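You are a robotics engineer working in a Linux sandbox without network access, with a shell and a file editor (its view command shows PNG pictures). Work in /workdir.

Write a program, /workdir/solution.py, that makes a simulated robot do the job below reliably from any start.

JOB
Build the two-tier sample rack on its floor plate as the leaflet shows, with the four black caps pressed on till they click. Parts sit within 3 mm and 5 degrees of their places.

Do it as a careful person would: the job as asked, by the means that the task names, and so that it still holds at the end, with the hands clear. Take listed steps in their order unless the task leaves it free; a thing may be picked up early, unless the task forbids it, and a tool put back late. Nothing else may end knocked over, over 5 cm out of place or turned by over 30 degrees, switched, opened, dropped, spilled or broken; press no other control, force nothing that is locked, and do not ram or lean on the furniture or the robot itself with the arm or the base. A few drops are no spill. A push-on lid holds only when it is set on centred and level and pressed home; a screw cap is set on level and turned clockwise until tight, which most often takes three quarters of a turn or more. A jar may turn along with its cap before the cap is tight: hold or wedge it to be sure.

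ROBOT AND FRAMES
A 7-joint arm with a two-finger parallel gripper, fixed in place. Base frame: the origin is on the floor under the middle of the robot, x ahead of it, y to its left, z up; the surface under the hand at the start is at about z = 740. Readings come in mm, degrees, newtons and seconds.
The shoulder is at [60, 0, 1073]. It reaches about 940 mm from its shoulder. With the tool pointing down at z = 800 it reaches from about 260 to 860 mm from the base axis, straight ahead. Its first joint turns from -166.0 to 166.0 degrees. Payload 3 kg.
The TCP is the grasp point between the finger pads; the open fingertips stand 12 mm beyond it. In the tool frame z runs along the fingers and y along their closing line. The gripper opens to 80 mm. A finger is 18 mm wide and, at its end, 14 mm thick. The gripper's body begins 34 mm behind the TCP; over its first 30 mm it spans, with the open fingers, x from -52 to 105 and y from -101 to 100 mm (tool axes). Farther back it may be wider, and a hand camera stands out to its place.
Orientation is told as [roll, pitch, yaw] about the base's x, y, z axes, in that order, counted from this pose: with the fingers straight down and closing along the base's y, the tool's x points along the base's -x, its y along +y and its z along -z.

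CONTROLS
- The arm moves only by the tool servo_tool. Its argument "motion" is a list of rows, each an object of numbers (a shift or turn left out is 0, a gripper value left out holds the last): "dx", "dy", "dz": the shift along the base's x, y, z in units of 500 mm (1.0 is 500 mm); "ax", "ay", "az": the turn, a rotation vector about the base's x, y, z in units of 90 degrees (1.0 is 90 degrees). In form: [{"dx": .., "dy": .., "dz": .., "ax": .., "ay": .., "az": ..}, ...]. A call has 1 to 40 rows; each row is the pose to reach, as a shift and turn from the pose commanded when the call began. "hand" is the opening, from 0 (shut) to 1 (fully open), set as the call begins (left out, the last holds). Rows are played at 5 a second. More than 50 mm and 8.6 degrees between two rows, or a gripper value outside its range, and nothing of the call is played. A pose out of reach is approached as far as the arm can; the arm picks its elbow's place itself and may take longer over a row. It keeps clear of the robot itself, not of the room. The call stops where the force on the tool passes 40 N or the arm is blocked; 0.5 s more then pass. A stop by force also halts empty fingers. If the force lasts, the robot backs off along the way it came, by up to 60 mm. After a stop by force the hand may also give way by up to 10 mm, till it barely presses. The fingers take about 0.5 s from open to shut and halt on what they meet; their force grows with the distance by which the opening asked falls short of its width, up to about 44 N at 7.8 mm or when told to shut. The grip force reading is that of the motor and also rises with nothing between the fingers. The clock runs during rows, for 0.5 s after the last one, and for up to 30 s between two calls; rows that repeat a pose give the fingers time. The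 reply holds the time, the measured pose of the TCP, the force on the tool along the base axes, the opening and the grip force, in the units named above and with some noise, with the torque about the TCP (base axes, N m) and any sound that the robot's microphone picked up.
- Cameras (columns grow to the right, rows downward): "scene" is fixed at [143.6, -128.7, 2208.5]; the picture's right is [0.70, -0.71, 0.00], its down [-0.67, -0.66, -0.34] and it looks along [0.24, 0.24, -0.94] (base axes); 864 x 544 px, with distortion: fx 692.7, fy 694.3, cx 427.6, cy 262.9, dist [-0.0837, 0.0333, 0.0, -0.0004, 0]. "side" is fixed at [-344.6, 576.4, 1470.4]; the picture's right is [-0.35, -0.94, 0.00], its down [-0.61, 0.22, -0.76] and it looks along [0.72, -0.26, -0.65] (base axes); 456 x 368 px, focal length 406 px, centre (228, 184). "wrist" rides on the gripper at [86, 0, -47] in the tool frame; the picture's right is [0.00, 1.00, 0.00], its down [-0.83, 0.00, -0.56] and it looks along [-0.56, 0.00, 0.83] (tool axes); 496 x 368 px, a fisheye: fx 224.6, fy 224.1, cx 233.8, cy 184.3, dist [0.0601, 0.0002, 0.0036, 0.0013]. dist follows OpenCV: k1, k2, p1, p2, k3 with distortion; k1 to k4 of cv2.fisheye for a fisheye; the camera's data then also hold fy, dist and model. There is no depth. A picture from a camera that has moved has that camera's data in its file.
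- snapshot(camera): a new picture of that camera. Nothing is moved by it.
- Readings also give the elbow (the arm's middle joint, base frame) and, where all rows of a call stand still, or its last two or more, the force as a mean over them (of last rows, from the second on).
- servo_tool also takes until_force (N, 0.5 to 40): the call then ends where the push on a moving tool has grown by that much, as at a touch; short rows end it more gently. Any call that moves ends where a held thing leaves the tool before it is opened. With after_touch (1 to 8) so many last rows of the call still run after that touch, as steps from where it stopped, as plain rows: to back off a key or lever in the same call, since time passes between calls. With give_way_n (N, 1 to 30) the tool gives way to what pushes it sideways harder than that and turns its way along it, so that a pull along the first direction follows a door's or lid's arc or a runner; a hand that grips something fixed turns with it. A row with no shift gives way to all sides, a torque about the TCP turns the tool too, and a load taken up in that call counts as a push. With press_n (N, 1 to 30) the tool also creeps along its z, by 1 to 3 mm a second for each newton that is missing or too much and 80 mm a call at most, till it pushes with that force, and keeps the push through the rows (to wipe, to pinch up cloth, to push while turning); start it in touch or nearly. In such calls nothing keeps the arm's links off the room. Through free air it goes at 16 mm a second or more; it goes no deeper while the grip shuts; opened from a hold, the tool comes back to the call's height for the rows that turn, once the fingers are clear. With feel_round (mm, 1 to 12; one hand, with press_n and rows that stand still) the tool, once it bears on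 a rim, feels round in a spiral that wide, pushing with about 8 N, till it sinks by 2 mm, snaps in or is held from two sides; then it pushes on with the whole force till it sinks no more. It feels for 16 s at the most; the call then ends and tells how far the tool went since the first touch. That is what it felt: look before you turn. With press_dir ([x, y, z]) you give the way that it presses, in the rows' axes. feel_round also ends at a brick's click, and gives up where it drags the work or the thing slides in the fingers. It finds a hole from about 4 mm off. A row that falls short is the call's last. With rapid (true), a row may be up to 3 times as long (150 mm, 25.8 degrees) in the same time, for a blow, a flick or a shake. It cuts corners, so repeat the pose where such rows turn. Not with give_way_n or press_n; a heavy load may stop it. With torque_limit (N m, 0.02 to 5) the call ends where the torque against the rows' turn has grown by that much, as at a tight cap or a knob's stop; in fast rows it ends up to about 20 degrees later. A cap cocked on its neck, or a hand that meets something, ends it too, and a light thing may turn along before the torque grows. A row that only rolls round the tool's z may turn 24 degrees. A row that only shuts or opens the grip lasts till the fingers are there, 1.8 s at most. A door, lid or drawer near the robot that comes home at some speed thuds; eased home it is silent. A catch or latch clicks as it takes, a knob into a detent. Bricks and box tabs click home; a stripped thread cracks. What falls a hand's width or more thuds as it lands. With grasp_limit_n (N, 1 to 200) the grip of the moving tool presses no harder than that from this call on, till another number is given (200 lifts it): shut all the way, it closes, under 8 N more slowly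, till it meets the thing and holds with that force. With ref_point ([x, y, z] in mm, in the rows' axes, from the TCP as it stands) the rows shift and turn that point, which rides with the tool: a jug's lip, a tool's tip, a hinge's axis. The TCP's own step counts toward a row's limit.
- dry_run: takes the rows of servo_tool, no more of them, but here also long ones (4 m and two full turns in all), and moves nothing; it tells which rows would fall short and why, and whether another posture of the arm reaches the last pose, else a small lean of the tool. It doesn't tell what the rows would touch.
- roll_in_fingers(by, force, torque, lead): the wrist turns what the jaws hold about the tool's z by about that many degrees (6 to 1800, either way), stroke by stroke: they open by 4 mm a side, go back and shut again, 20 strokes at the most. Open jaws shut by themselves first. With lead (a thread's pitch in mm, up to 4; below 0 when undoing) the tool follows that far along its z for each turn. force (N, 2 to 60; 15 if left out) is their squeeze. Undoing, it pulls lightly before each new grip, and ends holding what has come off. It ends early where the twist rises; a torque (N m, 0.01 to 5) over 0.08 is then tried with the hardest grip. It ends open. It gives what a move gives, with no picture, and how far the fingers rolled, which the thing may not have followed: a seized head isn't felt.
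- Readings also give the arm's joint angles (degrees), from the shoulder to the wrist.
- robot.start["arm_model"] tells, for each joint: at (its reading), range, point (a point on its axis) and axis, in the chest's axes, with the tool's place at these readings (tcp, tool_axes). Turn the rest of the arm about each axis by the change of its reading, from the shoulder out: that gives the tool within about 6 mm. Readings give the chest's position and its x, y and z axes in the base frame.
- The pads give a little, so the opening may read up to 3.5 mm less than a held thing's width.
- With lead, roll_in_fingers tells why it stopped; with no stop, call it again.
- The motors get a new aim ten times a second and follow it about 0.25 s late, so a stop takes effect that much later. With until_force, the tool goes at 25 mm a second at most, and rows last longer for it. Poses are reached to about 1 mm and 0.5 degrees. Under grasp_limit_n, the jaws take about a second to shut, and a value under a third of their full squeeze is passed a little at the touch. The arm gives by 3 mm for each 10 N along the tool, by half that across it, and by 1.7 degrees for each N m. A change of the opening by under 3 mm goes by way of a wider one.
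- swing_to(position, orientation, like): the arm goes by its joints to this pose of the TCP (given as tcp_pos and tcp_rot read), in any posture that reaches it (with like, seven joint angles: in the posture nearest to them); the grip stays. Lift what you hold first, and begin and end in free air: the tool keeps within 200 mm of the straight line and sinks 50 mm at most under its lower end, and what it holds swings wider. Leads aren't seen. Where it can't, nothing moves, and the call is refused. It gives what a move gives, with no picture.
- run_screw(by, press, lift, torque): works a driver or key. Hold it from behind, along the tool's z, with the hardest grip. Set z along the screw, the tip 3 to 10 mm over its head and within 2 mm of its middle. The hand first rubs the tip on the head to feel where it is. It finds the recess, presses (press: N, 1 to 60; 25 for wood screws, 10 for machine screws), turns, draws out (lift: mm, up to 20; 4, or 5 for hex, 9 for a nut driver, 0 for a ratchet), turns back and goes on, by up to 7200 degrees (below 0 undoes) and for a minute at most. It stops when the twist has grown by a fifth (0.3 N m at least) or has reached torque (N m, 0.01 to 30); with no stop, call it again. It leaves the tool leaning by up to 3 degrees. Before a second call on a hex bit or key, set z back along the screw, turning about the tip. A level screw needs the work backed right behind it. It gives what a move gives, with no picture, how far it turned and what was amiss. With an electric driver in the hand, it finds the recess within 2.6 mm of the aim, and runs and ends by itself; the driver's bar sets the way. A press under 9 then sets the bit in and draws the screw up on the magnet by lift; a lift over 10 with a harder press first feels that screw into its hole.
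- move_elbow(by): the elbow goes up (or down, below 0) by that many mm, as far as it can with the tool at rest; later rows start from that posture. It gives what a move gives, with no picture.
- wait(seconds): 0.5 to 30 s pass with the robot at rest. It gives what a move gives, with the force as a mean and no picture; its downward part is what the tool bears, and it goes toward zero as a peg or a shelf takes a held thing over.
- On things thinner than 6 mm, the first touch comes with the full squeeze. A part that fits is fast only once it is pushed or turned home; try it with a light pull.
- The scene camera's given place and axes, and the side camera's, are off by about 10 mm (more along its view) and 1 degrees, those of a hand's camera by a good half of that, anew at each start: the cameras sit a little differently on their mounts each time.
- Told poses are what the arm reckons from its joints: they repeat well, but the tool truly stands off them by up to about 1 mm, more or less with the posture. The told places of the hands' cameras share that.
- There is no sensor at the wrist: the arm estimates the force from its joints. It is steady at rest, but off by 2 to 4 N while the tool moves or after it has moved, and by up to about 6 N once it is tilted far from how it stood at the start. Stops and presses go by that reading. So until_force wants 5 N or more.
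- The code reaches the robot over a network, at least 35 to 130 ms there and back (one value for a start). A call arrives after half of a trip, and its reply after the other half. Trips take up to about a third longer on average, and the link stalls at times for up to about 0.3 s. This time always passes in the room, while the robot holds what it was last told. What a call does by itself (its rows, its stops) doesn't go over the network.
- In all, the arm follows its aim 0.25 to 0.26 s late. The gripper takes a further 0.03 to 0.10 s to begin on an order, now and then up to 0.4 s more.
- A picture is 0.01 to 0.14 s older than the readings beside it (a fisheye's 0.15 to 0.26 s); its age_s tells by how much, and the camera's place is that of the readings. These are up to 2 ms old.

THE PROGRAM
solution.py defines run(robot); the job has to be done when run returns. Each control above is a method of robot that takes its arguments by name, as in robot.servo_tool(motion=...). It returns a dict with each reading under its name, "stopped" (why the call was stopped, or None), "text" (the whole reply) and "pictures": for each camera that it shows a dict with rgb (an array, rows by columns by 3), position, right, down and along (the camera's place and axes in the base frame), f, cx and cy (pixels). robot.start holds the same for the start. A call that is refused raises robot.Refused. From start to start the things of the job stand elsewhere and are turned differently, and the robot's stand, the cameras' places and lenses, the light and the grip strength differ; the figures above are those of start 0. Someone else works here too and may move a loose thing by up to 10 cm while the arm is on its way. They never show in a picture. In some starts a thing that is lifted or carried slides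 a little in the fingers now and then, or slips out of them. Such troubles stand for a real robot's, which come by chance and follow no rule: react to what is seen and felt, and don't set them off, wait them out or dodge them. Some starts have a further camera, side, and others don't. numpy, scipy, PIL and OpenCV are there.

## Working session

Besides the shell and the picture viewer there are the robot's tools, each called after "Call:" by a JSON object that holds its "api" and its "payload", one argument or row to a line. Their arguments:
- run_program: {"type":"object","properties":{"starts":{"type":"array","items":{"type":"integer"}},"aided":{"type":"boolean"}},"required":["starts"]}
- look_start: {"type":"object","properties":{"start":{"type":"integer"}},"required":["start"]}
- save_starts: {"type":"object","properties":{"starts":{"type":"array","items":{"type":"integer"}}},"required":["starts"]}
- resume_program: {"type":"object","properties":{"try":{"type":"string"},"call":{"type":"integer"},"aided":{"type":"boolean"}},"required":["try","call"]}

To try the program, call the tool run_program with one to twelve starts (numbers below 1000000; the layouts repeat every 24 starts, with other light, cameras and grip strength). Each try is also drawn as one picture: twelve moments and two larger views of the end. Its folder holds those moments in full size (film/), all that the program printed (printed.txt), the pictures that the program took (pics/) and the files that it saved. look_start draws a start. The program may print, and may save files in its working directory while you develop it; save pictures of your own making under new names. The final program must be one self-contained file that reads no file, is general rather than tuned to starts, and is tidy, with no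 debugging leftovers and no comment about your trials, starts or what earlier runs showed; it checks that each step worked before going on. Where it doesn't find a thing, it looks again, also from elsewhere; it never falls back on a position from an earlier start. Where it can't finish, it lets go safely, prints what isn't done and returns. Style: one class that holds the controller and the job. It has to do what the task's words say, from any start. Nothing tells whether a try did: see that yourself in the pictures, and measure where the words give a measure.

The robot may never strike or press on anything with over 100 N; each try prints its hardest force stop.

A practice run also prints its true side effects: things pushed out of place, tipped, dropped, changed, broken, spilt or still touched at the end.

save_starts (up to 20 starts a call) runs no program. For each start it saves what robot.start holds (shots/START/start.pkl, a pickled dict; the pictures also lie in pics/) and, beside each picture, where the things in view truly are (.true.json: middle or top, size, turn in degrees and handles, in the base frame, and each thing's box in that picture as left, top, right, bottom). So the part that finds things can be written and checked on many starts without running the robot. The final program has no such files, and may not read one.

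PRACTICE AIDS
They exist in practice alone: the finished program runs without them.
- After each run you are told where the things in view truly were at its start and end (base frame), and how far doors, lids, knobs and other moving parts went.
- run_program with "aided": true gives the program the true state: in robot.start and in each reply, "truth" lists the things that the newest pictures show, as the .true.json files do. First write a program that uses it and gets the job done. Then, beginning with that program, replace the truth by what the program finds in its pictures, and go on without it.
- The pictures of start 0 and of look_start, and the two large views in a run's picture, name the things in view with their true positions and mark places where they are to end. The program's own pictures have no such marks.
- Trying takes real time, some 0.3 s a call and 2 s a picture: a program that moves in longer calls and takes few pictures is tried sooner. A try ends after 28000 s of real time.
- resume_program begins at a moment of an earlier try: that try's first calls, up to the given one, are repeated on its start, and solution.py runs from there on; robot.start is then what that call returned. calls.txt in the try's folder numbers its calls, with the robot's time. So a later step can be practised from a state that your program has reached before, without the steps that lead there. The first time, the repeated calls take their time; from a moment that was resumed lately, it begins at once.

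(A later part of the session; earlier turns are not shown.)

```bash
cd /workdir && cat src/h_job.py src/i_dev.py; grep -n "def rack_steps" -A22 src_v1/g_plan.py
```

```text
# ---------------------------------------------------------------- the job

ROW_KEYS = 'dx', 'dy', 'dz', 'ax', 'ay', 'az'
# How far over its place a part hangs clear of the rack, and where it enters its guides.
CLEAR = {'bollard': 40, 'frame': 35, 'beam': 62, 'bar': 50, 'cap': 35}
ENTRY = {'bollard': 27, 'frame': 23, 'beam': 35, 'bar': 17, 'cap': 23}
SEATED = 4.5


class RackBuilder:
    """Drives the arm and builds the rack. A step that goes wrong raises RuntimeError and is tried anew."""

    def __init__(self, robot):
        self.robot, self.reading = robot, robot.start
        picture = robot.start['pictures']['wrist']
        self.lens, self.mount = make_lens(picture), np.eye(4)
        self.camera = inverse(self.tool) @ camera_pose(picture)
        self.things, self.plate, self.bench, self.clutter = [], None, None, None
        self.held, self.in_hand, self.grip_width = None, None, 0.0
        self.last_spot = None

    def log(self, *words):  # DEV
        print('%4.0f' % self.reading['time'], *[np.round(w, 2 if np.ndim(w) == 0 else 1).tolist() if isinstance(w, (float, np.ndarray, np.floating)) else w for w in words], file=LOG, flush=True)  # DEV

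    # ------------------------------------------------------------ moving

    @property
    def tool(self):
        return tool_pose(self.reading)

    def servo(self, steps, **options):
        """Plays rows, each a shift and a turn from where the tool is."""
        rows = [dict(zip(ROW_KEYS, map(float, np.divide(step, (500, 500, 500, 90, 90, 90))))) for step in steps]
        self.reading = self.robot.servo_tool(motion=rows, **options)
        dev_reading(self, options)  # DEV
        if self.held and self.reading['width'] < self.grip_width - 5:
            kind = self.held.kind
            self.last_spot = (self.tool @ self.in_hand)[:3, 3]
            self.forget(self.held)
            self.held = None
            raise RuntimeError(f'a {kind} slipped out of the fingers')

    def move(self, poses, stride=45, rest=2, **options):
        """Goes through these poses. False where a touch stopped it."""
        while poses:
            start = self.tool
            poses = spaced(start, poses, stride)
            count = next((n for n, pose in enumerate(poses) if n == 38 or norm(turn_between(start, pose)) > 150), len(poses))
            batch, poses = poses[:count], poses[count:]
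            batch += [] if poses else batch[-1:] * rest
            self.servo([np.r_[pose[:3, 3] - start[:3, 3], turn_between(start, pose)] for pose in batch], **options)
            if self.reading['stopped']:
                return False
            if 'out of reach' in self.reading['text'] and (norm(self.tool[:3, 3] - batch[-1][:3, 3]) > 3
                                                           or norm(turn_between(self.tool, batch[-1])) > 2):
                raise RuntimeError('a pose was out of reach')
        return True

    def set_hand(self, opening):
        self.servo([np.zeros(6)] * 3, hand=float(opening / 80))

    def carried(self):
        """Points of the open hand and of what it holds, in the tool frame."""
        points = hand_shape(80).points[::3]
        return np.vstack([points, apply(self.in_hand, SHAPES[self.held.kind].points[::3])]) if self.held else points

    def raised(self, pose):
        """The pose, lifted clear of everything and brought within reach."""
        heights = height_map(self.things, self.held)
        for _ in range(2):
            pose = shift(0, 0, lift_needed(heights, into_reach(pose), self.carried())) @ pose
        return into_reach(pose)

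    def way_to(self, goal):
        return route(self.tool, goal, height_map(self.things, self.held), self.carried())

    def travel(self, goal, **options):
        if not self.move(self.way_to(goal), **options):
            self.last_spot = self.tool[:3, 3]
            raise RuntimeError('the hand was stopped on its way')

    def reaches(self, poses):
        """Whether the arm can go through these poses from where it is."""
        steps = [np.r_[(pose[:3, 3] - self.tool[:3, 3]) / 500, turn_between(self.tool, pose) / 90] for pose in poses]
        return 'would fall short' not in self.robot.dry_run(motion=[dict(zip(ROW_KEYS, map(float, s))) for s in steps])

    def right_elbow(self):
        """Near its base the arm swings its elbow aside; this brings it back on top."""
        if abs(self.reading['joint angles'][2]) > 40:
            bearing, yaw = polar(self.tool)[[1, 5]]
            yaw = np.clip(yaw, MID_YAW - 110, MID_YAW + 110)
            self.travel(from_polar(400, bearing, 1090, yaw=yaw))
            self.reading = self.robot.swing_to(position=self.reading['tcp_pos'], orientation=self.reading['tcp_rot'],
                                               like=[float(bearing), -25, 0, 140, 0, 65, float(-yaw)])
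            self.log('swung', self.reading['joint angles'])  # DEV

    # ------------------------------------------------------------ seeing

    def bodies(self, *without):
        return [(SHAPES[thing.kind], thing.pose) for thing in self.things if all(thing is not other for other in without)]

    def loose(self, *kinds):
        return [thing for thing in self.things if thing.kind in (kinds or KIT) and thing.place is None]

    def rack(self):
        return [thing for thing in self.things if thing.place is not None]

    def add(self, kind, pose, place=None):
        self.things.append(SimpleNamespace(kind=kind, pose=pose, place=place))
        return self.things[-1]

    def forget(self, thing):
        self.things = [other for other in self.things if other is not thing]

    def look(self, margin=5):
        shot = self.robot.snapshot(camera='wrist')
        picture = shot['pictures']['wrist']
        pose = camera_pose(picture) @ self.mount
        if self.held:
            self.held.pose = self.tool @ self.in_hand
        dev_picture(self, picture, shot)  # DEV
        return make_view(picture, self.lens, pose, clear_of_hand(self.lens, self.camera @ self.mount, self.reading['width'], margin))

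    def look_from(self, poses, margin=5):
        views = []
        for pose in poses:
            self.travel(self.raised(pose), hand=1.0)
            views.append(self.look(margin))
        return views

    def overview(self, bearing, margin=5):
        """Pictures of the whole bench, from higher than anything on it."""
        return self.look_from([from_polar(390, bearing + side, 1040, 0, 10) for side in (56, 28, 0, -28, -56)]
                              + [from_polar(620, bearing + side, 1050, -10, 3, 70) for side in (-62, -36, -10, 16, 42)], margin)

    def survey(self):
        """Finds the plate, checks the camera's mount against it, and then finds everything else."""
        lenses = [(picture, make_lens(picture)) for picture in self.robot.start['pictures'].values()]
        rough = find_board([make_view(picture, lens, camera_pose(picture), lens.field) for picture, lens in lenses],
                           'plate', (400, 0), 700)[:3, 3]
        views = self.overview(heading(rough - SHOULDER), 14)
        self.lens.bench = bench_tone([view.rgb for view in views])
        for view in views:
            view.colours = classify(view.rgb, self.lens.bench)
        self.things = []
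        self.plate = self.add('plate', find_board(views, 'plate', rough, 400), np.eye(4))
        middle = self.plate.pose[:3, 3]
        leaflet = self.add('leaflet', find_board(views, 'leaflet', middle, 600))
        views += self.look_from([viewpoint(self.camera, middle, *place) for place in (
            (90, 56, 290), (165, 75, 270), (80, 80, 235), (0, 50, 280), (0, 82, 230), (-85, 60, 290))], 14)
        change, (self.plate.pose,) = fit_mount(views, [(SHAPES['plate'], label_forward(views, self.plate.pose))],
                                               (14, 10, 6, 4, 3, 2, 2, 2))
        self.mount = self.mount @ change
        self.log('mount', self.mount[:3, 3], turn_between(np.eye(4), self.mount), 'plate', self.plate.pose[:3, 3], heading(self.plate.pose[:3, 0]))  # DEV
        if fit(views, SHAPES['plate'], self.plate.pose, LEVEL, reaches=())[1] < SURE['plate']:
            raise RuntimeError('the floor plate was not found')
        for thing in leaflet, self.add('holder', find_board(views, 'holder', middle, 600)):
            thing.pose = fit(views, SHAPES[thing.kind], thing.pose, LEVEL, self.bodies(thing), (10, 6, 4, 3, 2))[0]
        self.bench = find_bench(views, middle)
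        self.find_missing(views, middle, 720, 148)
        self.clutter = find_clutter(views, self.bench, self.bodies())

    def missing(self):
        counts = {kind: count - sum(thing.kind == kind for thing in self.things) for kind, count in KIT.items()}
        return {kind: count for kind, count in counts.items() if count}

    def find_missing(self, views, centre, radius, height):
        if self.missing():
            space = carve(views, centre, radius, height, self.bench)
            for thing in self.things:
                clear_space(space, thing.kind, thing.pose)
            for kind, count in self.missing().items():
                for pose in find(views, space, kind, count, self.bodies()):
                    self.add(kind, pose)
                    if radius < 700 or tilt(pose) > 15: self.log('found', kind, pose[:3, 3], tilt(pose))  # DEV
        self.log('missing', self.missing())  # DEV

    def refit(self, views, thing):
        """Updates a loose part's pose. False where the views don't show it there."""
        shape, others = SHAPES[thing.kind], self.bodies(thing)
        slack = LEVEL if abs(thing.pose[2, :3]).max() > 0.99999 else (4, 4, 1, 1, 1, 3)
        reaches = (12, 8, 5, 3, 2) if len(views) == 1 else (6, 4, 3, 2)
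        pose, quality = fit(views, shape, thing.pose, slack, others, reaches)
        if len(views) == 1 or quality < SURE[thing.kind]: self.log('refit', thing.kind, pose[:3, 3], 'by', pose_gap(thing.kind, pose, thing.pose), 'q', quality)  # DEV
        if quality > 0.85 * SURE[thing.kind]:
            thing.pose = pose
        return quality > 0.85 * SURE[thing.kind]

    def refit_rack(self, views):
        """Updates the pose of the plate and all that stands on it. False where the views don't show it there."""
        rack = self.rack()
        move, quality = fit_group(views, [(SHAPES[thing.kind], thing.pose) for thing in rack], LEVEL, self.bodies(*rack),
                                  (8, 4, 2), np.eye(3), self.plate.pose[:3, 3])
        self.log('rack by', apply(move, self.plate.pose[:3, 3]) - self.plate.pose[:3, 3], heading(move[:3, 0]), 'q', quality)  # DEV
        if quality > 0.85 * SURE['plate']:
            for thing in rack:
                thing.pose = move @ thing.pose
        return quality > 0.85 * SURE['plate']

    def refit_held(self, view, slack):
        """Updates the pose of the part in the fingers."""
        pose, quality = fit([view], SHAPES[self.held.kind], self.held.pose, slack, self.bodies(self.held),
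                            (12, 8, 5, 3, 2), self.tool[:3, :3], self.tool[:3, 3])
        change = inverse(self.tool) @ pose @ inverse(self.in_hand)  # DEV
        self.log('in hand by', change[:3, 3], turn_between(np.eye(4), change), 'q', quality)  # DEV
        self.held.pose, self.in_hand = pose, inverse(self.tool) @ pose
        return quality

    def look_around(self, spot):
        """Looks anew at all that lies round a spot, and at the whole bench if a part is still missing then."""
        spot = np.r_[spot[:2], BENCH_Z + 10]
        views = self.look_from([viewpoint(self.camera, spot, *place) for place in (
            (-85, 62, 280), (0, 80, 260), (0, 55, 280), (85, 62, 280), (165, 70, 270))])
        self.refit_rack(views)
        for thing in self.loose():
            if norm(thing.pose[:2, 3] - spot[:2]) < 200 and not self.refit(views, thing):
                self.forget(thing)
        self.find_missing(views, spot, 300, 260)

    def look_everywhere(self, aside):
        views = self.overview(heading(self.plate.pose[:3, 3] - SHOULDER) + aside)
        for thing in self.loose():
            if not self.refit(views, thing):
                self.forget(thing)
        self.find_missing(views, self.plate.pose[:3, 3], 720, 148)

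    # ------------------------------------------------------------ handling

    def pick(self, plan):
        """Takes a part as planned, after a look that it still lies there."""
        thing, grasp = plan.thing, plan.grasp
        on_part = inverse(thing.pose) @ plan.start @ grasp.pose
        self.last_spot = thing.pose[:3, 3]
        self.log('PICK', thing.kind, polar(thing.pose @ on_part), 'grasp', grasp.pose[:3, 3], 'open', plan.opening, 'cost', plan.cost)  # DEV
        self.travel(self.raised(thing.pose @ on_part @ shift(0, 0, -80)), hand=1.0)
        if not self.refit([self.look()], thing):
            raise RuntimeError(f'a {thing.kind} is not where it was')
        tool = thing.pose @ on_part
        if hand_room(tool, plan.opening, self.bodies(thing), -tool[:3, 2]) < 1:
            raise RuntimeError(f'there is no room to take a {thing.kind}')
        way = [into_reach(tool @ shift(0, 0, -80)), tool @ shift(0, 0, -25), tool]
        if not self.move(way, 5, hand=float(plan.opening / 80), until_force=10):
            raise RuntimeError(f'the hand met something beside a {thing.kind}')
        self.set_hand(0)
        self.log('width', self.reading['width'], 'off', apply(inverse(tool), self.tool[:3, 3]), self.reading['contact_force'])  # DEV
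        if not -3.5 < self.reading['width'] - grasp.width < 2:
            self.set_hand(plan.opening)
            raise RuntimeError(f'the fingers missed a {thing.kind}')
        self.held, self.grip_width = thing, self.reading['width']
        self.in_hand = shift(*apply(inverse(self.tool), tool[:3, 3]) * (1, 0, 1)) @ inverse(grasp.pose)
        self.refit_held(self.look(2), (3, 1, 0.1, 0.3, 0.3, 1))
        if not self.move([shift(0, 0, 25) @ self.tool], 8, 0):
            raise RuntimeError(f'a {thing.kind} is caught')

    def holding_at(self, pose, height=0.0):
        """The tool pose that holds the part this high over a pose."""
        return shift(0, 0, height) @ pose @ inverse(self.in_hand)

    def height_over(self, pose):
        return (self.tool @ self.in_hand)[2, 3] - pose[2, 3]

    def let_go(self):
        """Opens the fingers a little and draws them off the part."""
        thing, self.held = self.held, None
        thing.pose = self.tool @ self.in_hand
        self.set_hand(self.grip_width + RELEASE)
        self.move([self.tool @ shift(0, 0, -30), into_reach(self.tool @ shift(0, 0, -70))], 15)
        return thing

    def set_down(self, pose):
        """Sets the held part on the bench."""
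        self.travel(self.raised(self.holding_at(pose, 40)))
        self.refit_held(self.look(2), (4, 0.5, 4, 0.3, 8, 0.3))
        self.last_spot = pose[:3, 3]
        if self.move([self.holding_at(pose, 30), self.holding_at(pose, 6)], 5, 0, until_force=8):
            self.move([self.holding_at(pose, -3)], 1.5, 0, until_force=5)
        self.log('set down at', self.height_over(pose), self.reading['contact_force'])  # DEV
        self.let_go().pose = pose

    def insert(self, place):
        """Sets the held part into a place on the plate."""
        kind = self.held.kind
        self.travel(self.holding_at(self.plate.pose @ place, CLEAR[kind]))
        self.last_spot = (self.plate.pose @ place)[:3, 3]
        for _ in range(3):
            view, before = self.look(2), self.tool
            self.refit_held(view, (3, 0.5, 1, 0.3, 3, 0.3))
            if not self.refit_rack([view]):
                raise RuntimeError('the rack is not where it was')
            target = self.plate.pose @ place
            self.move([self.holding_at(target, CLEAR[kind])], 10)
            if norm(self.tool[:3, 3] - before[:3, 3]) < 2.5 and norm(turn_between(before, self.tool)) < 1.5:
                break
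        if self.move([self.holding_at(target, ENTRY[kind])], 5, until_force=8):
            self.log('entry off', apply(inverse(target) @ self.tool @ self.in_hand, (0, 0, 0)))  # DEV
            self.move([self.holding_at(target, -3)], 2, 0, until_force=9)
        self.log('seat', apply(inverse(target) @ self.tool @ self.in_hand, (0, 0, 0)), self.reading['contact_force'])  # DEV
        if self.height_over(target) > (7 if kind == 'cap' else 2.5):
            self.servo([np.zeros(6)] * 3, press_n=12, feel_round=4, press_dir=[0, 0, -1])
            self.log('felt', apply(inverse(target) @ self.tool @ self.in_hand, (0, 0, 0)), self.reading['contact_force'])  # DEV
        if self.height_over(target) > (7 if kind == 'cap' else 2.5):
            raise RuntimeError(f'a {kind} did not go home')
        if self.reading['contact_force'][2] > 6:
            self.servo([(0, 0, 0.3 * (self.reading['contact_force'][2] - 4), 0, 0, 0)])
        thing = self.let_go()
        self.set_hand(80)
        view = self.look()
        self.refit_rack([view])
        target = self.plate.pose @ place
        thing.pose, quality = fit([view], SHAPES[kind], target, (1, 1, 0.01, 0.005, 0.005, 1), self.bodies(thing), (5, 3, 2))
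        self.log('PLACED', kind, (inverse(target) @ thing.pose)[:3, 3], turn_between(np.eye(4), inverse(target) @ thing.pose), 'q', quality)  # DEV
        if quality < 0.8 * SURE[kind] or pose_gap(kind, thing.pose, target) > SEATED:
            raise RuntimeError(f'a {kind} is not seen in its place')
        return thing

    def press_cap(self, cap):
        """Presses a cap home with the tips of the shut fingers."""
        tool = min((pose @ shift(0, 0, CAP_HEIGHT + 13) @ DOWN for pose in like_poses('cap', cap.pose)),
                   key=lambda pose: strain(pose) + norm(turn_between(pose, self.tool)) / 90)
        self.travel(self.raised(tool), hand=0.0)
        self.move([shift(0, 0, 6) @ tool], 5, 0, until_force=8)
        self.move([shift(0, 0, -3) @ tool], 2, 0, until_force=6)
        self.log('cap touched', self.tool[2, 3] - tool[2, 3])  # DEV
        for force in (10, 13, 16, 19, 22, 26, 30):
            self.servo([np.zeros(6)] * 6, press_n=force, press_dir=[0, 0, -1])
            self.log('cap pressed', force, self.tool[2, 3] - tool[2, 3], self.reading['contact_force'])  # DEV
        self.move([shift(0, 0, 40) @ tool], 8, 0)

    def free_spots(self, thing):
        """The places on the bench where a part would lie most freely and within easy reach."""
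        taken = [apply(other.pose, SHAPES[other.kind].points[::4]) for other in self.things if other is not thing]
        tall = [apply(other.pose, SHAPES[other.kind].points[::4]) for other in self.things
                if other is not thing and other.kind in ('plate', 'frame', 'leaflet')]
        spots = ground_grid(self.plate.pose[:3, 3], 640, BENCH_Z)[::4, ::4].reshape(-1, 3)
        size, radius = SHAPES[thing.kind].radius, norm(spots[:, :2] - SHOULDER[:2])
        room = np.min([cKDTree(np.vstack(taken + [self.clutter])[:, :2]).query(spots[:, :2])[0] - max(size, 35),
                       cKDTree(np.vstack(tall)[:, :2]).query(spots[:, :2])[0] - 130,
                       inside_by(self.bench, spots) - size - 10, radius - 330, 700 - radius], axis=0)
        return spots[room.argmax()], room.max()

    def put_aside(self, thing):
        """Moves a part to a free spot, and stands it up if it lies. False where the hand can't get at it."""
        spot, room = self.free_spots(thing)
        self.log('aside', thing.kind, spot, room)  # DEV
        targets = [shift(*spot) @ turn(0, 0, yaw) for yaw in range(0, 360, 30)]
        plan = next(plan_transfers(thing, targets, self.bodies(thing), False), None)
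        if plan:
            self.pick(plan)
            self.set_down(plan.end)
        return plan is not None

    def unblock(self, thing):
        """Puts aside a loose part that keeps the hand from this one. False where there is none."""
        targets = [shift(*self.free_spots(thing)[0]) @ turn(0, 0, yaw) for yaw in range(0, 360, 30)]
        choices = []
        for plan in islice(plan_transfers(thing, targets, self.bodies(*self.loose()), False), 0, 400, 20):
            tool = plan.start @ plan.grasp.pose
            choices.append([other for other in self.loose() if other is not thing and hand_room(
                tool, plan.opening, [(SHAPES[other.kind], other.pose)], -tool[:3, 2]) < 4])
        return any(self.put_aside(other) for other in min(choices, key=len, default=[]))

    def drag(self, thing):
        """Draws a flat part toward easy reach under the tips of the shut fingers. False where they can't get there."""
        shape = SHAPES[thing.kind]
        top = np.r_[apply(thing.pose, shape.middle)[:2], apply(thing.pose, shape.corners[:12])[:, 2].max()]
        radius, bearing = norm(top[:2] - SHOULDER[:2]), heading(top - SHOULDER)
        goal = np.clip(radius, 290, 770)
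        if abs(goal - radius) < 5 or top[2] > BENCH_Z + 32:
            return False
        for lean, yaw in product((20, 28, 36, 44), (180, 150, 0) if goal < radius else (0, 30, -30, 180)):
            tool = from_polar(radius, bearing, top[2], 0, lean * np.sign(goal - radius), yaw)
            tips = apply(tool, box((-9, 9), (-14, 14), [12]))
            tool = shift(*top - tips[tips[:, 2] < tips[:, 2].min() + 1].mean(0)) @ tool
            if strain(tool) < np.inf and hand_room(tool, 0, self.bodies(thing), np.array([0, 0, 1])) > 3:
                break
        else:
            return False
        self.last_spot = top
        self.log('DRAG', thing.kind, polar(tool))  # DEV
        on_part = inverse(thing.pose) @ tool
        self.travel(self.raised(tool @ shift(0, 0, -80)), hand=1.0)
        if not self.refit([self.look()], thing):
            raise RuntimeError(f'a {thing.kind} is not where it was')
        tool = thing.pose @ on_part
        self.move([shift(0, 0, 25) @ tool, shift(0, 0, 6) @ tool], 5, 0, hand=0.0, until_force=8)
        self.move([shift(0, 0, -4) @ tool], 2, 0, until_force=5)
        before, pull = self.tool[:3, 3], np.r_[unit(top[:2] - SHOULDER[:2]) * (goal - radius), 0, 0, 0, 0]
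        self.servo(np.linspace(0 * pull, pull, 21), press_n=7, press_dir=[0, 0, -1])
        thing.pose = shift(*(self.tool[:3, 3] - before)[:2]) @ thing.pose
        self.move([shift(0, 0, 40) @ self.tool], 10, 0)
        self.look_around(thing.pose[:3, 3])
        return True

    # ------------------------------------------------------------ the steps

    def rack_distance(self, thing):
        """How far a part's middle lies outside the plate's outline."""
        local = apply(inverse(self.plate.pose) @ thing.pose, SHAPES[thing.kind].middle)
        return norm(np.maximum(abs(local[:2] - (0, RACK_Y)) - (POST_X, POST_Y), 0))

    def make_room(self, kind, place):
        """Puts aside what lies on the plate, and what a frame in this place would shut in."""
        fixed = self.bodies(*self.loose()) + [(SHAPES[kind], self.plate.pose @ place)]
        for thing in sorted(self.loose(), key=self.rack_distance):
            local = apply(inverse(self.plate.pose) @ thing.pose, SHAPES[thing.kind].points)
            in_the_way = (abs(local[:, :2]) < (130, 82)).all(1).any()
            if kind == 'frame' and thing.kind != 'frame' and self.rack_distance(thing) < 180:
                targets = [shift(*self.free_spots(thing)[0]) @ turn(0, 0, yaw) for yaw in range(0, 360, 60)]
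                plan = next(plan_transfers(thing, targets, fixed, True), None)
                in_the_way |= (plan is None or plan.cost > 2) and next(plan_transfers(thing, targets, [], True), None) is not None
            if in_the_way:
                self.put_aside(thing)

    def choose(self, kind, place):
        """The plan for the next part of a kind. Those that lean or lie near the rack go first."""
        plans = []
        for thing in sorted(self.loose(kind), key=lambda thing: (not 15 < tilt(thing.pose) < 60, self.rack_distance(thing))):
            plan = next(plan_transfers(thing, like_poses(kind, self.plate.pose @ place), self.bodies(thing), True), None)
            if plan and plan.cost < 2:
                return plan
            plans += [plan] if plan else []
        return min(plans, key=lambda plan: plan.cost, default=None)

    def fill(self, kind, place):
        """Brings a part of this kind into its place on the plate."""
        thing = next((thing for thing in self.loose(kind) if pose_gap(kind, thing.pose, self.plate.pose @ place) < SEATED),
                     None) or self.fetch(kind, place)
        thing.place, thing.pose = place, self.plate.pose @ place
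        if kind == 'cap':
            self.press_cap(thing)

    def fetch(self, kind, place):
        self.right_elbow()
        self.make_room(kind, place)
        for aside in (0, 12, -12):
            if not self.loose(kind):
                self.look_everywhere(aside)
        for _ in range(6):
            plan = self.choose(kind, place)
            if plan:
                place = inverse(self.plate.pose) @ plan.end
                self.pick(plan)
                return self.insert(place)
            if not any(help(thing) for help in (self.drag, self.put_aside, self.unblock) for thing in self.loose(kind)):
                break
        raise RuntimeError(f'no {kind} can be got at')

    def recover(self):
        """Frees the hand and looks at where the trouble was."""
        if self.held:
            self.move([shift(0, 0, 40) @ self.tool], 5, 0)
            spot, _ = self.free_spots(self.held)
            trouble = self.last_spot
            self.set_down(min((shift(*spot) @ turn(0, 0, yaw) for yaw in range(0, 360, 30)),
                              key=lambda pose: strain(self.holding_at(pose))))
            self.last_spot = trouble
        else:
            self.move([into_reach(self.tool @ shift(0, 0, -40))], 10, 0)
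        self.move([self.raised(self.tool)], 20, 0)
        if self.last_spot is not None:
            self.look_around(self.last_spot)

    def build(self):
        self.survey()
        for kind, places in rack_steps():
            for place in places:
                for attempt in range(4):
                    try:
                        if attempt:
                            self.recover()
                        self.fill(kind, place)
                        break
                    except RuntimeError as trouble:
                        print(f'Trying again: {trouble}.')
                        self.log('TROUBLE', str(trouble))  # DEV
                else:
                    print(f'Not done: {kind}')
                    return
        self.look_from([viewpoint(self.camera, self.plate.pose[:3, 3] + (0, 0, 130), side, 50, 260) for side in (-60, 0, 60)])
        print('The rack is built.')


def run(robot):
    try:  # DEV
      RackBuilder(robot).build()
    finally:  # DEV
      dev_save()  # DEV


import pickle, sys  # DEV
LOG = open('log.txt', 'w') if 'dev' not in sys.modules else sys.stdout  # DEV
RECORD = []  # DEV
def dev_reading(self, options):  # DEV
    usual = ('time', 'tcp_', 'contact_', 'torque', 'width', 'finger_', 'joint', 'elbow', 'chest', 'mean', 'truth')  # DEV
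    for line in self.reading['text'].split('\n'):  # DEV
        if not line.startswith(usual) and 'changed by as much' not in line: self.log('  >>', line[:230], self.reading['tcp_pos'], self.reading['width'])  # DEV
def dev_picture(self, picture, shot):  # DEV
    RECORD.append(dict(picture={**picture, 'rgb': cv2.imencode('.png', picture['rgb'])[1]}, mount=self.mount, tool=self.tool, width=self.reading['width'], time=self.reading['time'], bench=self.bench, tone=self.lens.bench, held=[t is self.held for t in self.things], things=[(t.kind, t.pose, t.place) for t in self.things], truth=shot.get('truth')))  # DEV
    print('#%d' % (len(RECORD) - 1), end=' ', file=LOG)  # DEV
def dev_save(): pickle.dump(RECORD, open('record.pkl', 'wb'))  # DEV
9:def rack_steps():
10-    """The leaflet's steps: a kind of part, and its places on the plate."""
11-    steps = [('bollard', [shift(x, PIN_Y, PLATE_TOP) for x in (-POST_X, POST_X)])]
12-    for z in (PLATE_TOP, PLATE_TOP + TIER):
13-        steps += [('frame', [shift(-POST_X, RACK_Y, z), shift(POST_X, RACK_Y, z) @ turn(0, 0, 180)]),
14-                  ('beam', [shift(0, RACK_Y + y, z + POCKET_FLOOR) for y in (POST_Y, -POST_Y)]),
15-                  ('bar', [shift(x, RACK_Y, z + POCKET_FLOOR + 4.5) for x in (0, -SLOT_PITCH, SLOT_PITCH)])]
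16-    return steps + [('cap', [shift(x, RACK_Y + y, PLATE_TOP + 2 * TIER)
17-                             for x in (-POST_X, POST_X) for y in (-POST_Y, POST_Y)])]
18-
19-
20-def tool_pose(reading):
21-    pose = shift(*reading['tcp_pos'])
22-    pose[:3, :3] = Rotation.from_euler('xyz', reading['tcp_rot'], degrees=True).as_matrix()
23-    return pose @ DOWN
24-
25-
26-def polar(tool):
27-    """A tool pose as seen from the shoulder: radius, bearing, height, two leans and yaw."""
28-    offset = tool[:2, 3] - SHOULDER[:2]
29-    local = turn(0, 0, -heading(offset)) @ tool @ DOWN
30-    lean = unit(np.cross((0, 0, 1), local[:3, 2])) * tilt(local)
31-    return np.r_[norm(offset), heading(offset), tool[2, 3], lean[:2], wrap(heading((turn(*-lean) @ local)[:3, 0]), MID_YAW)]
```

View /workdir/runs/011_start3/film.png

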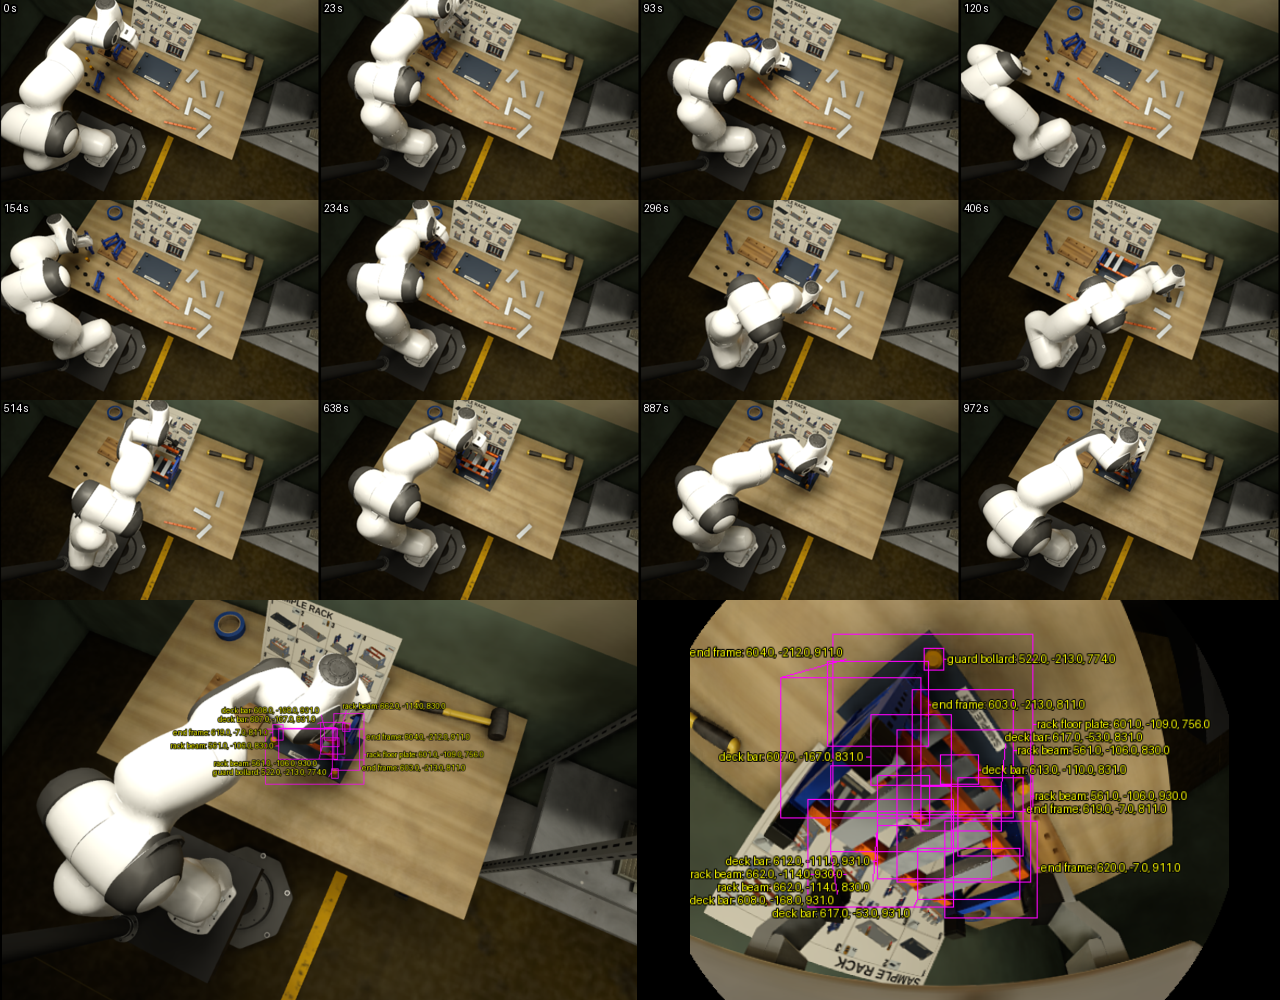

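```bash
cd /workdir && cat t16.py dev.py lg.sh ev.py ed.py pv.py; ls runs/011_start3; cat runs/011_start3/printed.txt | head; sed -n 1,60p runs/011_start3/log.txt | cut -c1-200
```

```text
from dev import *
for k in KIT:
    t=time.time();g=grasps(k);print(k,len(g),sum(x.exact for x in g),round(time.time()-t,1))
print(joint_angles(shift(533.2,60,1070.5)@DOWN), joint_angles(from_polar(500,0,770,60,0,0)),joint_angles(from_polar(250,0,755)))
R=rec('011_start3');r=R[60];B=[(SHAPES[k],p) for k,p,_ in r['things']]
spots=[np.array([420,-420,740.]),np.array([400,250,740.])]
B=[b for b in B if min(norm(b[1][:3,3]-s) for s in spots)>140]
for k,rest in [('beam',turn(90)),('bar',turn(0,180)),('bar',turn(0,90)),('cap',turn(0,90)),('cap',turn(0,180)),('bollard',turn(0,90)),('bollard',turn(0,180)),('frame',turn(0,-90)),('frame',turn(0,79)),('frame',turn(90))]:
  for p in on_bench(k,spots[:1],[rest])[::4]:
    t=time.time();out=[]
    for n in range(4):
        pl=plan_aside(k,p,spots,B)
        if not pl: out.append('NONE');break
        out.append('%.0f>%.0f:t%.0f c%.1f'%(180-tilt(pl.tool),180-tilt(pl.end@pl.grasp.pose),tilt(pl.end),pl.cost));p=pl.end
        if tilt(p)<20 or k=='bar' and abs(p[2,1])>.9: break
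        p=set_level(k,p,0) if k=='cap' else p
    print(k,round(tilt(rest)),out,round(time.time()-t,1))
import glob,pickle,time,sys
for f in sorted(glob.glob('/workdir/src/*.py')): exec(compile(open(f).read(),f,'exec'))
from mont import mont
np.set_printoptions(suppress=True,precision=2,linewidth=170)
def toolpose(r):
    T=shift(*r['tcp_pos']);T[:3,:3]=Rotation.from_euler('xyz',r['tcp_rot'],degrees=True).as_matrix()@np.diag([-1.,1,-1]);return T
KIND={'rack floor plate':'plate','end frame':'frame','rack beam':'beam','deck bar':'bar','guard bollard':'bollard'}
def tpose(t):
    k=KIND[t['name']];return k,shift(*t['centre'][:2],t['foot_top_z'][0])@turn(0,0,t['yaw'])@shift(*-SHAPES[k].middle[:2])
def load(s):
    S=pickle.load(open(f'/workdir/runs/005_start{s}/shots.pkl','rb'))
    lens=make_lens(S[1][1]['pictures']['wrist']);V=[];lens.bench=bench_tone([a[1]['pictures']['wrist']['rgb'] for a in S[1:17]])
    for tag,r,l in S[1:]:
        p=r['pictures']['wrist'];C=camera_pose(p)
        v=make_view(p,lens,C,clear_of_hand(lens,inverse(toolpose(l))@C,80,14));v.tag=tag;v.raw=p['rgb'];v.f=getattr(classify,'f',None);v.tool=toolpose(l);v.told=C;V.append(v)
    return S,V
def draw(v,bodies,k=2,match=True):
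    im=cv2.resize(np.clip(v.rgb[:,:,::-1]*(0.6+0.4*v.valid[...,None]),0,255).astype(np.uint8),None,fx=k,fy=k,interpolation=cv2.INTER_CUBIC)
    for i,(s,p) in enumerate(bodies):
        l=match_edges(v,s,p,bodies[:i]+bodies[i+1:],2)
        for q,t,o in zip(l.pixels,l.trust,l.offset):
            cv2.circle(im,tuple(np.round(((q+.5)*k-.5)*8).astype(int)),6,(0,255,0) if t>.5 and abs(o)<1.2 else (255,0,255),-1,cv2.LINE_AA,3)
    return im
STARTS=[28,29,30,31,32,33,35,36,39,40,43,46]
def loadc(s):
    S,V=load(s);c,P=pickle.load(open('/workdir/cal.pkl','rb'))[s]
    for v in V: v.pose=v.told@c
    return S,V,P
def grid_on(im,ur,vr,k,st):
    o=im.copy()
    us=range(int(np.ceil(ur[0]/st))*st,int(ur[1]),st);vs=range(int(np.ceil(vr[0]/st))*st,int(vr[1]),st)
    for a in us: x=int(round((a-ur[0])*k));cv2.line(o,(x,0),(x,im.shape[0]),(0,255,0),1)
    for a in vs: y=int(round((vr[1]-a)*k));cv2.line(o,(0,y),(im.shape[1],y),(0,255,0),1)
    im=cv2.addWeighted(im,.75,o,.25,0)
    for a in us: cv2.putText(im,str(a),(int((a-ur[0])*k)-8,12),0,.35,(255,255,255),1)
    for a in vs: cv2.putText(im,str(a),(0,int((vr[1]-a)*k)+3),0,.35,(255,255,255),1)
    return im
def ortho(VT,fn,ur,vr,k,st,g=1):
    U,W=np.meshgrid(np.arange(ur[0],ur[1],1/k),np.arange(vr[1],vr[0],-1/k))
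    P=np.stack([np.broadcast_to(a,U.shape) for a in fn(U,W)],-1).reshape(-1,3);acc=0;n=1e-6
    for v,T in VT:
        px=project(v,apply(T,P));w=sample(v.valid,px)[:,None];acc=acc+sample(getattr(v,"raw",v.rgb).astype(np.float32),px)*w;n=n+w
    return grid_on((255*(acc/n/255)**g).reshape(*U.shape,3)[:,:,::-1].astype(np.uint8).copy(),ur,vr,k,st)
def pad(ims,ax):
    m=max(i.shape[1-ax] for i in ims)
    return np.concatenate([np.pad(i,((0,m-i.shape[0]) if ax else (0,4),(0,4) if ax else (0,m-i.shape[1]),(0,0))) for i in ims],ax)

PAL=np.array([(60,130,60),(255,0,0),(0,80,255),(0,230,230),(90,0,90),(255,150,255),(200,160,0),(255,255,255),(20,70,130)],float)
def seg(v): return (np.clip(np.tensordot(v.colours,PAL,(0,0))/np.maximum(1,v.colours.sum(0))[...,None],0,255)*(0.4+0.6*v.valid[...,None])).astype(np.uint8)

def rec(run): return pickle.load(open(glob.glob(f'/workdir/runs/{run}/record.pkl')[-1],'rb'))
def rview(r,margin=3):
    p={**r['picture'],'rgb':cv2.imdecode(r['picture']['rgb'],1)};lens=make_lens(p);lens.bench=r['tone'];C=camera_pose(p)@r['mount']
    v=make_view(p,lens,C,clear_of_hand(lens,inverse(r['tool'])@C,r['width'],margin));v.raw=p['rgb'];v.tool=r['tool'];v.B=[(SHAPES[k],p) for k,p,_ in r['things']];return v
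#!/bin/bash
# lg.sh RUNPREFIX : the notable lines of each try
for d in runs/$1*; do echo "== $d $(tail -1 $d/log.txt | grep -o '#[0-9]* *$') t=$(grep -v '^$' $d/log.txt | sed 's/#[0-9]* //g' | awk 'NF{t=$1}END{print t}') $(tail -1 $d/printed.txt | cut -c1-150)"; grep -E "TROUBLE|>>|felt|aside|DRAG|found|swung|SLID|TURN|missing \{'" $d/log.txt | grep -v "heard: snap\|stops so far\|the tool went since\|it sank and"| sed "s,; the commanded pose is now the measured one,," | sed -E 's/(#[0-9]+ )+(#[0-9]+ )/\2/' | cut -c1-${W:-150} | head -${N:-14}; done
# ev.py RUN... : placement errors (plate frame) from the truth in the last pictures of aided runs
from dev import *
for run in sys.argv[1:]:
    R=rec(run.split('/')[-1]);P=[p for k,p,_ in R[-1]['things'] if k=='plate'][0]
    T=[t for r in R[-5:] for t in (r['truth'] or []) if t['name'] in KIND]
    if not T: continue
    pl=[t for t in T if KIND[t['name']]=='plate']
    if pl: P=shift(*np.array(pl[-1]['centre'][:2])-P[:2,3])@P
    out={}
    for k,pls in rack_steps():
        for p in pls:
            m=apply(p,SHAPES[k].middle);c=[apply(inverse(P),t['centre'])-m for t in T if KIND[t['name']]==k];c=[e for e in c if norm(e)<15]
            if k!='cap': out.setdefault(k,[]).append('%.1f,%.1f'%tuple(c[-1][:2]) if c else '-')
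    print(run,*[k+' '+' '.join(v)+' |' for k,v in out.items()])
def sub(f,a,b):
    s=open(f).read();assert s.count(a)==1,(f,a,s.count(a));open(f,'w').write(s.replace(a,b))
# pv.py RUN idx... : draws recorded pictures with the believed things (negative flag r = raw)
from dev import *
R=rec(sys.argv[1]);raw='r' in sys.argv;I=[int(a) for a in sys.argv[2:] if a!='r'];ims=[]
for i in I:
    v=rview(R[i]);ims.append(draw(v,[] if raw else v.B))
mont(ims,min(len(I),2 if len(I)<5 else 3),'v/a.png',.75 if len(I)<3 else .6 if len(I)<5 else .5)
calls.txt
film
film.png
log.txt
pics
printed.txt
record.pkl
solution.py
Trying again: a bollard did not go home.
Trying again: a bar did not go home.
Trying again: a bar slipped out of the fingers.
The rack is built.
#0 #1 #2 #3 #4 #5 #6 #7 #8 #9 #10 #11 #12 #13 #14 #15   45 mount [3.4, 1.5, -5.4] [-0.1, 0.0, -0.3] plate [600.9, -108.3, 740.0] -94.31
  45 missing {}
  45 PICK bollard [479.2, 37.8, 774.0, 0.0, -0.0, -1.2] grasp [0.0, 0.0, 34.0] open 38 cost 0.13
#16   80 refit bollard [439.5, 293.1, 740.0] by 1.08 q 0.47
  88 width 19.4 off [-0.1, 0.2, -0.1] [0.8, 0.7, -1.3]
#17   88 in hand by [-0.4, -0.2, -0.0] [0.0, -0.0, 0.0] q 0.45
#18   93 in hand by [2.4, -0.0, -1.0] [0.1, -4.3, 0.0] q 0.65
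  93 rack by [0.2, -0.7, 0.0] -0.12 q 0.68
#19   94 in hand by [0.9, 0.3, -0.6] [0.1, -1.1, 0.0] q 0.73
  94 rack by [-0.2, 0.2, 0.0] -0.11 q 0.62
  97 entry off [0.3, 0.1, 26.5]
 100 seat [0.8, -0.4, 5.9] [0.5, 1.9, -1.1]
 106   >> the tool went since the first touch: [-0.7, 0.2, -2.7] [541.0, 7.1, 785.9] 19.4
 106   >> stopped in row 3: it sank and bears again, or is held from two sides; the commanded pose is now the measured one [541.0, 7.1, 785.9] 19.4
 106 felt [1.1, -0.4, 2.7] [-0.4, 0.0, -0.5]
 106 TROUBLE a bollard did not go home
#20  115 in hand by [-0.2, 0.5, 0.7] [-0.1, 0.1, 0.0] q 0.74
 120 set down at 2.21 [-0.8, 0.0, 1.2]
#21 #22 #23 #24 #25  144 rack by [-0.1, 0.2, -0.0] 0.16 q 0.9
 144 missing {}
 144 PICK bollard [547.1, 39.9, 774.0, 0.0, -0.0, 174.1] grasp [0.0, 0.0, 34.0] open 38 cost 0.38
#26  154 refit bollard [481.0, 350.5, 740.0] by 1.44 q 0.41
 162 width 19.4 off [-0.4, 0.2, 0.0] [-0.3, 0.9, -0.3]
#27  162 in hand by [-1.5, 0.7, -0.0] [-0.0, 0.0, 0.0] q 0.21
#28  167 in hand by [2.8, -0.5, -0.2] [0.1, -5.0, 0.0] q 0.8
 167 rack by [0.4, 0.0, -0.0] 0.05 q 0.72
#29  168 in hand by [0.6, 0.2, -0.3] [0.0, -0.7, 0.0] q 0.78
 168 rack by [-0.2, -0.5, -0.0] -0.03 q 0.75
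 171 entry off [-0.2, 0.7, 27.3]
 175 seat [0.2, -0.1, 1.7] [0.9, 0.2, -0.3]
#30  180 rack by [0.2, 0.2, -0.0] 0.04 q 0.86
 180 PLACED bollard [-0.2, 0.0, 0.0] [-0.0, -0.0, -0.0] q 0.52
 180 PICK bollard [547.2, 58.6, 774.0, 0.0, -0.0, 46.4] grasp [0.0, 0.0, 34.0] open 38 cost 0.09
#31  187 refit bollard [345.4, 466.4, 740.0] by 0.98 q 0.57
 193 width 19.4 off [0.4, -0.2, 0.1] [-0.1, 2.0, -0.1]
#32  193 in hand by [-0.8, 0.1, -0.0] [0.0, -0.1, 0.0] q 0.68
#33  200 in hand by [2.6, -0.3, -1.4] [0.0, -4.4, 0.0] q 0.8
 200 rack by [-0.1, 0.6, 0.0] -0.01 q 0.81
#34  201 in hand by [1.1, 0.0, -0.7] [0.0, -0.8, 0.0] q 0.75
 201 rack by [-0.2, 0.1, 0.0] 0.03 q 0.78
 204 entry off [-0.2, -0.7, 27.2]
 207 seat [1.7, 0.2, 4.0] [-2.6, 0.3, -1.2]
 216   >> the tool went since the first touch: [-2.8, -0.9, -1.5] [520.5, -213.1, 784.8] 19.4
 216   >> stopped in row 3: it sank and bears again, or is held from two sides; the commanded pose is now the measured one [520.5, -213.1, 784.8] 19.4
 216 felt [4.3, -0.2, 2.2] [-0.3, 2.4, 0.6]
#35  221 rack by [0.3, -0.4, 0.0] -0.04 q 0.83
 221 PLACED bollard [1.1, -0.1, -0.0] [-0.0, 0.0, 0.0] q 0.49
 226 swung [-21.3, -26.9, -2.7, 143.2, -1.8, 63.7, -49.2]
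 226 PICK frame [580.2, 17.2, 853.0, 0.0, 0.0, -22.1] grasp [-0.0, -0.0, 98.0] open 30 cost 0.37
#36  234 refit frame [614.1, 171.0, 755.0] by 0.56 q 0.73
 240 width 11.8 off [-0.3, 0.3, -0.9] [-0.5, 0.9, 0.2]
#37  240 in hand by [0.2, 0.2, -0.0] [0.4, 0.1, 0.2] q 0.76
#38  244 in hand by [0.0, -0.2, 2.0] [-0.2, 0.4, -0.1] q 0.54
 244 rack by [-0.9, -0.1, 0.0] -0.07 q 0.84
 247 entry off [0.4, 0.4, 22.6]
 251 seat [-0.1, 0.5, 1.9] [-2.3, 0.7, -4.8]
#39  256 rack by [0.3, 0.1, -0.0] -0.06 q 0.72
 256 PLACED frame [-0.4, 0.8, 0.0] [-0.0, -0.0, 0.4] q 0.76
 256 PICK frame [633.4, 22.6, 844.0, 0.0, -0.0, 120.6] grasp [0.0, 0.0, 89.0] open 30 cost 0.15
#40  262 refit frame [645.2, 242.4, 755.0] by 0.82 q 0.78
```

```bash
cd /workdir && for r in 3 6 7 1; do echo == $r; sed -E 's/#[0-9]+ //g' runs/011_start$r/log.txt | awk '/PICK cap/{f=1} f' | grep -E "seat|felt|snap|cap touched|cap pressed (10|30)" | cut -c1-70 | tr '\n' ';' | sed 's/  */ /g'; echo; done; python3 - <<'P'
import re,glob
out={}
for f in glob.glob('/workdir/runs/011_*/log.txt'):
    n=0
    for l in open(f):
        m=re.search(r'PICK (\w+)',l)
        if m: k=m[1];n=0
        m=re.search(r'in hand by.* q ([\d.]+)',l)
        if m: out.setdefault((k,min(n,1)),[]).append(float(m[1]));n+=1
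        m=re.search(r'refit (\w+) .* q ([\d.]+)',l)
        if m: out.setdefault((m[1],'hover'),[]).append(float(m[2]))
        m=re.search(r'PLACED (\w+) .* q ([\d.]+)',l)
        if m: out.setdefault((m[1],'placed'),[]).append(float(m[2]))
for k in sorted(out,key=str): v=sorted(out[k]);print(k,len(v),v[:6],v[len(v)//2])
P
```

```text
== 3
 795 seat [-0.1, 0.3, 1.6] [-0.9, 0.8, 0.5]; 804 cap touched -0.05; 806 cap pressed 10 -0.05 [-3.7, 0.9, 11.1]; 816 cap pressed 30 -0.15 [-9.7, 1.2, 31.5]; 841 seat [0.3, 0.0, 1.5] [0.0, 0.9, 2.0]; 850 cap touched 0.07; 852 cap pressed 10 -0.03 [-1.1, 1.2, 11.2]; 862 cap pressed 30 -0.23 [-3.9, 1.9, 31.2]; 887 >> heard: snap [554.5, -214.5, 971.9] 18.2; 887 seat [-0.6, 0.4, 1.3] [-0.9, -0.1, 0.2]; 897 cap touched 0.45; 898 cap pressed 10 0.25 [-3.3, 1.5, 11.2]; 909 cap pressed 30 0.35 [-7.2, 1.7, 31.9]; 938 seat [-0.6, 0.4, 2.2] [-0.6, -0.1, 9.3]; 949 >> heard: snap [653.0, -222.3, 989.5] 0.0; 949 cap touched 1.47; 951 cap pressed 10 1.47 [-1.3, 1.4, 9.4]; 962 cap pressed 30 1.17 [-4.5, 1.0, 29.9];
== 6
 749 >> heard: snap [409.6, 357.0, 972.7] 18.3; 749 seat [0.1, -0.3, 1.3] [-1.3, -1.4, -1.4]; 758 cap touched 0.75; 760 cap pressed 10 0.65 [-0.8, -1.9, 11.0]; 771 cap pressed 30 0.45 [-1.4, -3.2, 29.2]; 798 seat [0.3, -0.4, 1.5] [-1.1, -1.8, 7.0]; 801 >> heard: snap [484.1, 422.6, 973.5] 27.6; 809 cap touched 1.88; 811 cap pressed 10 1.78 [-2.3, -0.4, 9.9]; 822 cap pressed 30 1.68 [-4.5, -1.7, 31.0]; 847 seat [-0.1, -0.2, 2.0] [0.9, 0.9, -0.1]; 857 cap touched 0.37; 858 cap pressed 10 0.27 [-1.6, -1.4, 10.7]; 869 cap pressed 30 0.17 [-7.8, -5.8, 30.6]; 897 seat [-0.2, -0.0, 1.4] [-1.2, -0.6, 1.9]; 907 cap touched 0.49; 909 cap pressed 10 0.39 [-2.3, 0.3, 9.9]; 920 cap pressed 30 0.29 [-3.2, -3.1, 29.8];
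== 7

== 1
 743 seat [-0.1, 0.1, 1.6] [0.5, -1.2, -2.4]; 776 seat [-0.6, 0.0, 0.8] [-0.4, -0.6, -2.1]; 806 seat [0.7, -0.2, 0.5] [-2.1, -1.5, 7.0]; 837 seat [0.1, -0.1, 1.0] [-1.6, 0.6, 1.0]; 868 seat [0.3, 0.1, 0.4] [0.5, 1.1, 6.2]; 896 seat [-0.3, 0.1, 0.9] [0.4, -0.6, 1.8]; 924 seat [0.1, -0.7, 0.8] [-2.2, -2.1, 6.2]; 952 seat [0.3, 0.4, 1.6] [-1.5, -1.3, 1.5]; 960 cap touched 2.15; 962 >> heard: snap [275.6, 503.8, 988.9] 0.0; 962 cap pressed 10 0.85 [-0.3, -1.5, 9.7]; 973 cap pressed 30 0.85 [-4.9, -4.6, 30.7];1039 seat [0.6, 0.0, 1.7] [0.3, -0.9, 2.1];1041 >> heard: snap [346.1, 574.0, 973.2] 27.5;1048 cap touched 1.96;1050 cap pressed 10 1.96 [-1.1, 0.7, 8.7];1061 cap pressed 30 1.86 [-2.8, -2.5, 30.3];1086 >> heard: snap [429.2, 350.9, 973.8] 18.7;1086 seat [0.2, 0.4, 0.7] [-0.5, -2.1, 0.5];
('bar', 'hover') 34 [0.57, 0.57, 0.57, 0.83, 0.87, 0.87] 0.98
('bar', 'placed') 26 [0.73, 0.73, 0.74, 0.74, 0.75, 0.76] 0.85
('bar', 0) 31 [0.34, 0.36, 0.41, 0.45, 0.5, 0.57] 0.79
('bar', 1) 35 [0.3, 0.34, 0.39, 0.39, 0.4, 0.43] 0.62
('beam', 'hover') 22 [0.71, 0.81, 0.81, 0.83, 0.87, 0.88] 0.94
('beam', 'placed') 19 [0.64, 0.7, 0.75, 0.75, 0.75, 0.76] 0.82
('beam', 0) 21 [0.64, 0.78, 0.8, 0.83, 0.85, 0.85] 0.89
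('beam', 1) 24 [0.83, 0.84, 0.85, 0.88, 0.9, 0.9] 0.92
('bollard', 'hover') 16 [0.33, 0.41, 0.42, 0.42, 0.43, 0.44] 0.48
('bollard', 'placed') 11 [0.42, 0.46, 0.47, 0.49, 0.51, 0.52] 0.52
('bollard', 0) 16 [0.14, 0.17, 0.19, 0.21, 0.21, 0.26] 0.61
('bollard', 1) 36 [0.55, 0.58, 0.62, 0.63, 0.64, 0.64] 0.74
('cap', 'hover') 14 [0.48, 0.8, 0.83, 0.84, 0.87, 0.91] 0.93
('cap', 'placed') 11 [0.29, 0.61, 0.63, 0.73, 0.81, 0.82] 0.82
('cap', 0) 13 [0.08, 0.24, 0.48, 0.48, 0.49, 0.5] 0.53
('cap', 1) 17 [0.47, 0.48, 0.49, 0.57, 0.6, 0.6] 0.72
('frame', 'hover') 28 [0.11, 0.11, 0.62, 0.65, 0.66, 0.68] 0.78
('frame', 'placed') 20 [0.64, 0.68, 0.7, 0.7, 0.7, 0.73] 0.76
('frame', 0) 26 [0.2, 0.29, 0.32, 0.36, 0.4, 0.46] 0.67
('frame', 1) 27 [0.54, 0.56, 0.58, 0.59, 0.59, 0.6] 0.67
```

```bash
cd /workdir && tail -32 x6.py | cut -c1-220; cat runs/012*/printed.txt | cut -c1-260 | head -40; ls runs/012*
```

```text
import numpy as np
def run(robot):
    r=robot.wait(seconds=0.5);print(r['text'])
    robot.snapshot(camera='scene')
    r=robot.servo_tool(motion=[dict(dz=.08*k) for k in range(1,7)]);print(r['joint angles'],r['elbow'])
    r=robot.move_elbow(by=400);print(r['text'])
time: 725.4
tcp_pos: [548.2, -378.1, 754.3]
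tcp_rot: [-0.2, 0.0, -78.8]
contact_force: [1.0, 1.1, -0.5]
mean force: [0.98, 0.89, -0.29]
torque: [-0.13, 0.1, 0.14]
width: 43.9
finger_force: 0.1
joint angles: [-5.3, 48.5, -32.7, 107.0, 41.7, 37.3, 15.0]
elbow: [337.0, -71.0, 1230.2]
chest position: [0.1, 0.2, 1073.1]
chest axes: [[1.0, 0.0, 0.0], [0.0, 1.0, 0.0], [0.0, 0.0, 1.0]]
[8.3, 24.2, -51.0, 108.0, 21.8, 58.3, 26.7] [245.0, -38.0, 1339.9]
time: 728.2
tcp_pos: [548.2, -378.1, 994.6]
tcp_rot: [-0.3, 0.0, -78.7]
contact_force: [0.8, -0.2, 0.8]
torque: [0.03, 0.01, 0.1]
width: 43.9
finger_force: 0.0
joint angles: [3.8, 22.5, -45.7, 107.9, 18.7, 57.6, 28.7]
elbow: [238.0, -47.0, 1342.9]
out of reach, approached as far as the arm can: row 1
chest position: [0.1, 0.2, 1073.1]
chest axes: [[1.0, 0.0, 0.0], [0.0, 1.0, 0.0], [0.0, 0.0, 1.0]]
calls.txt
film
film.png
pics
printed.txt
solution.py
```

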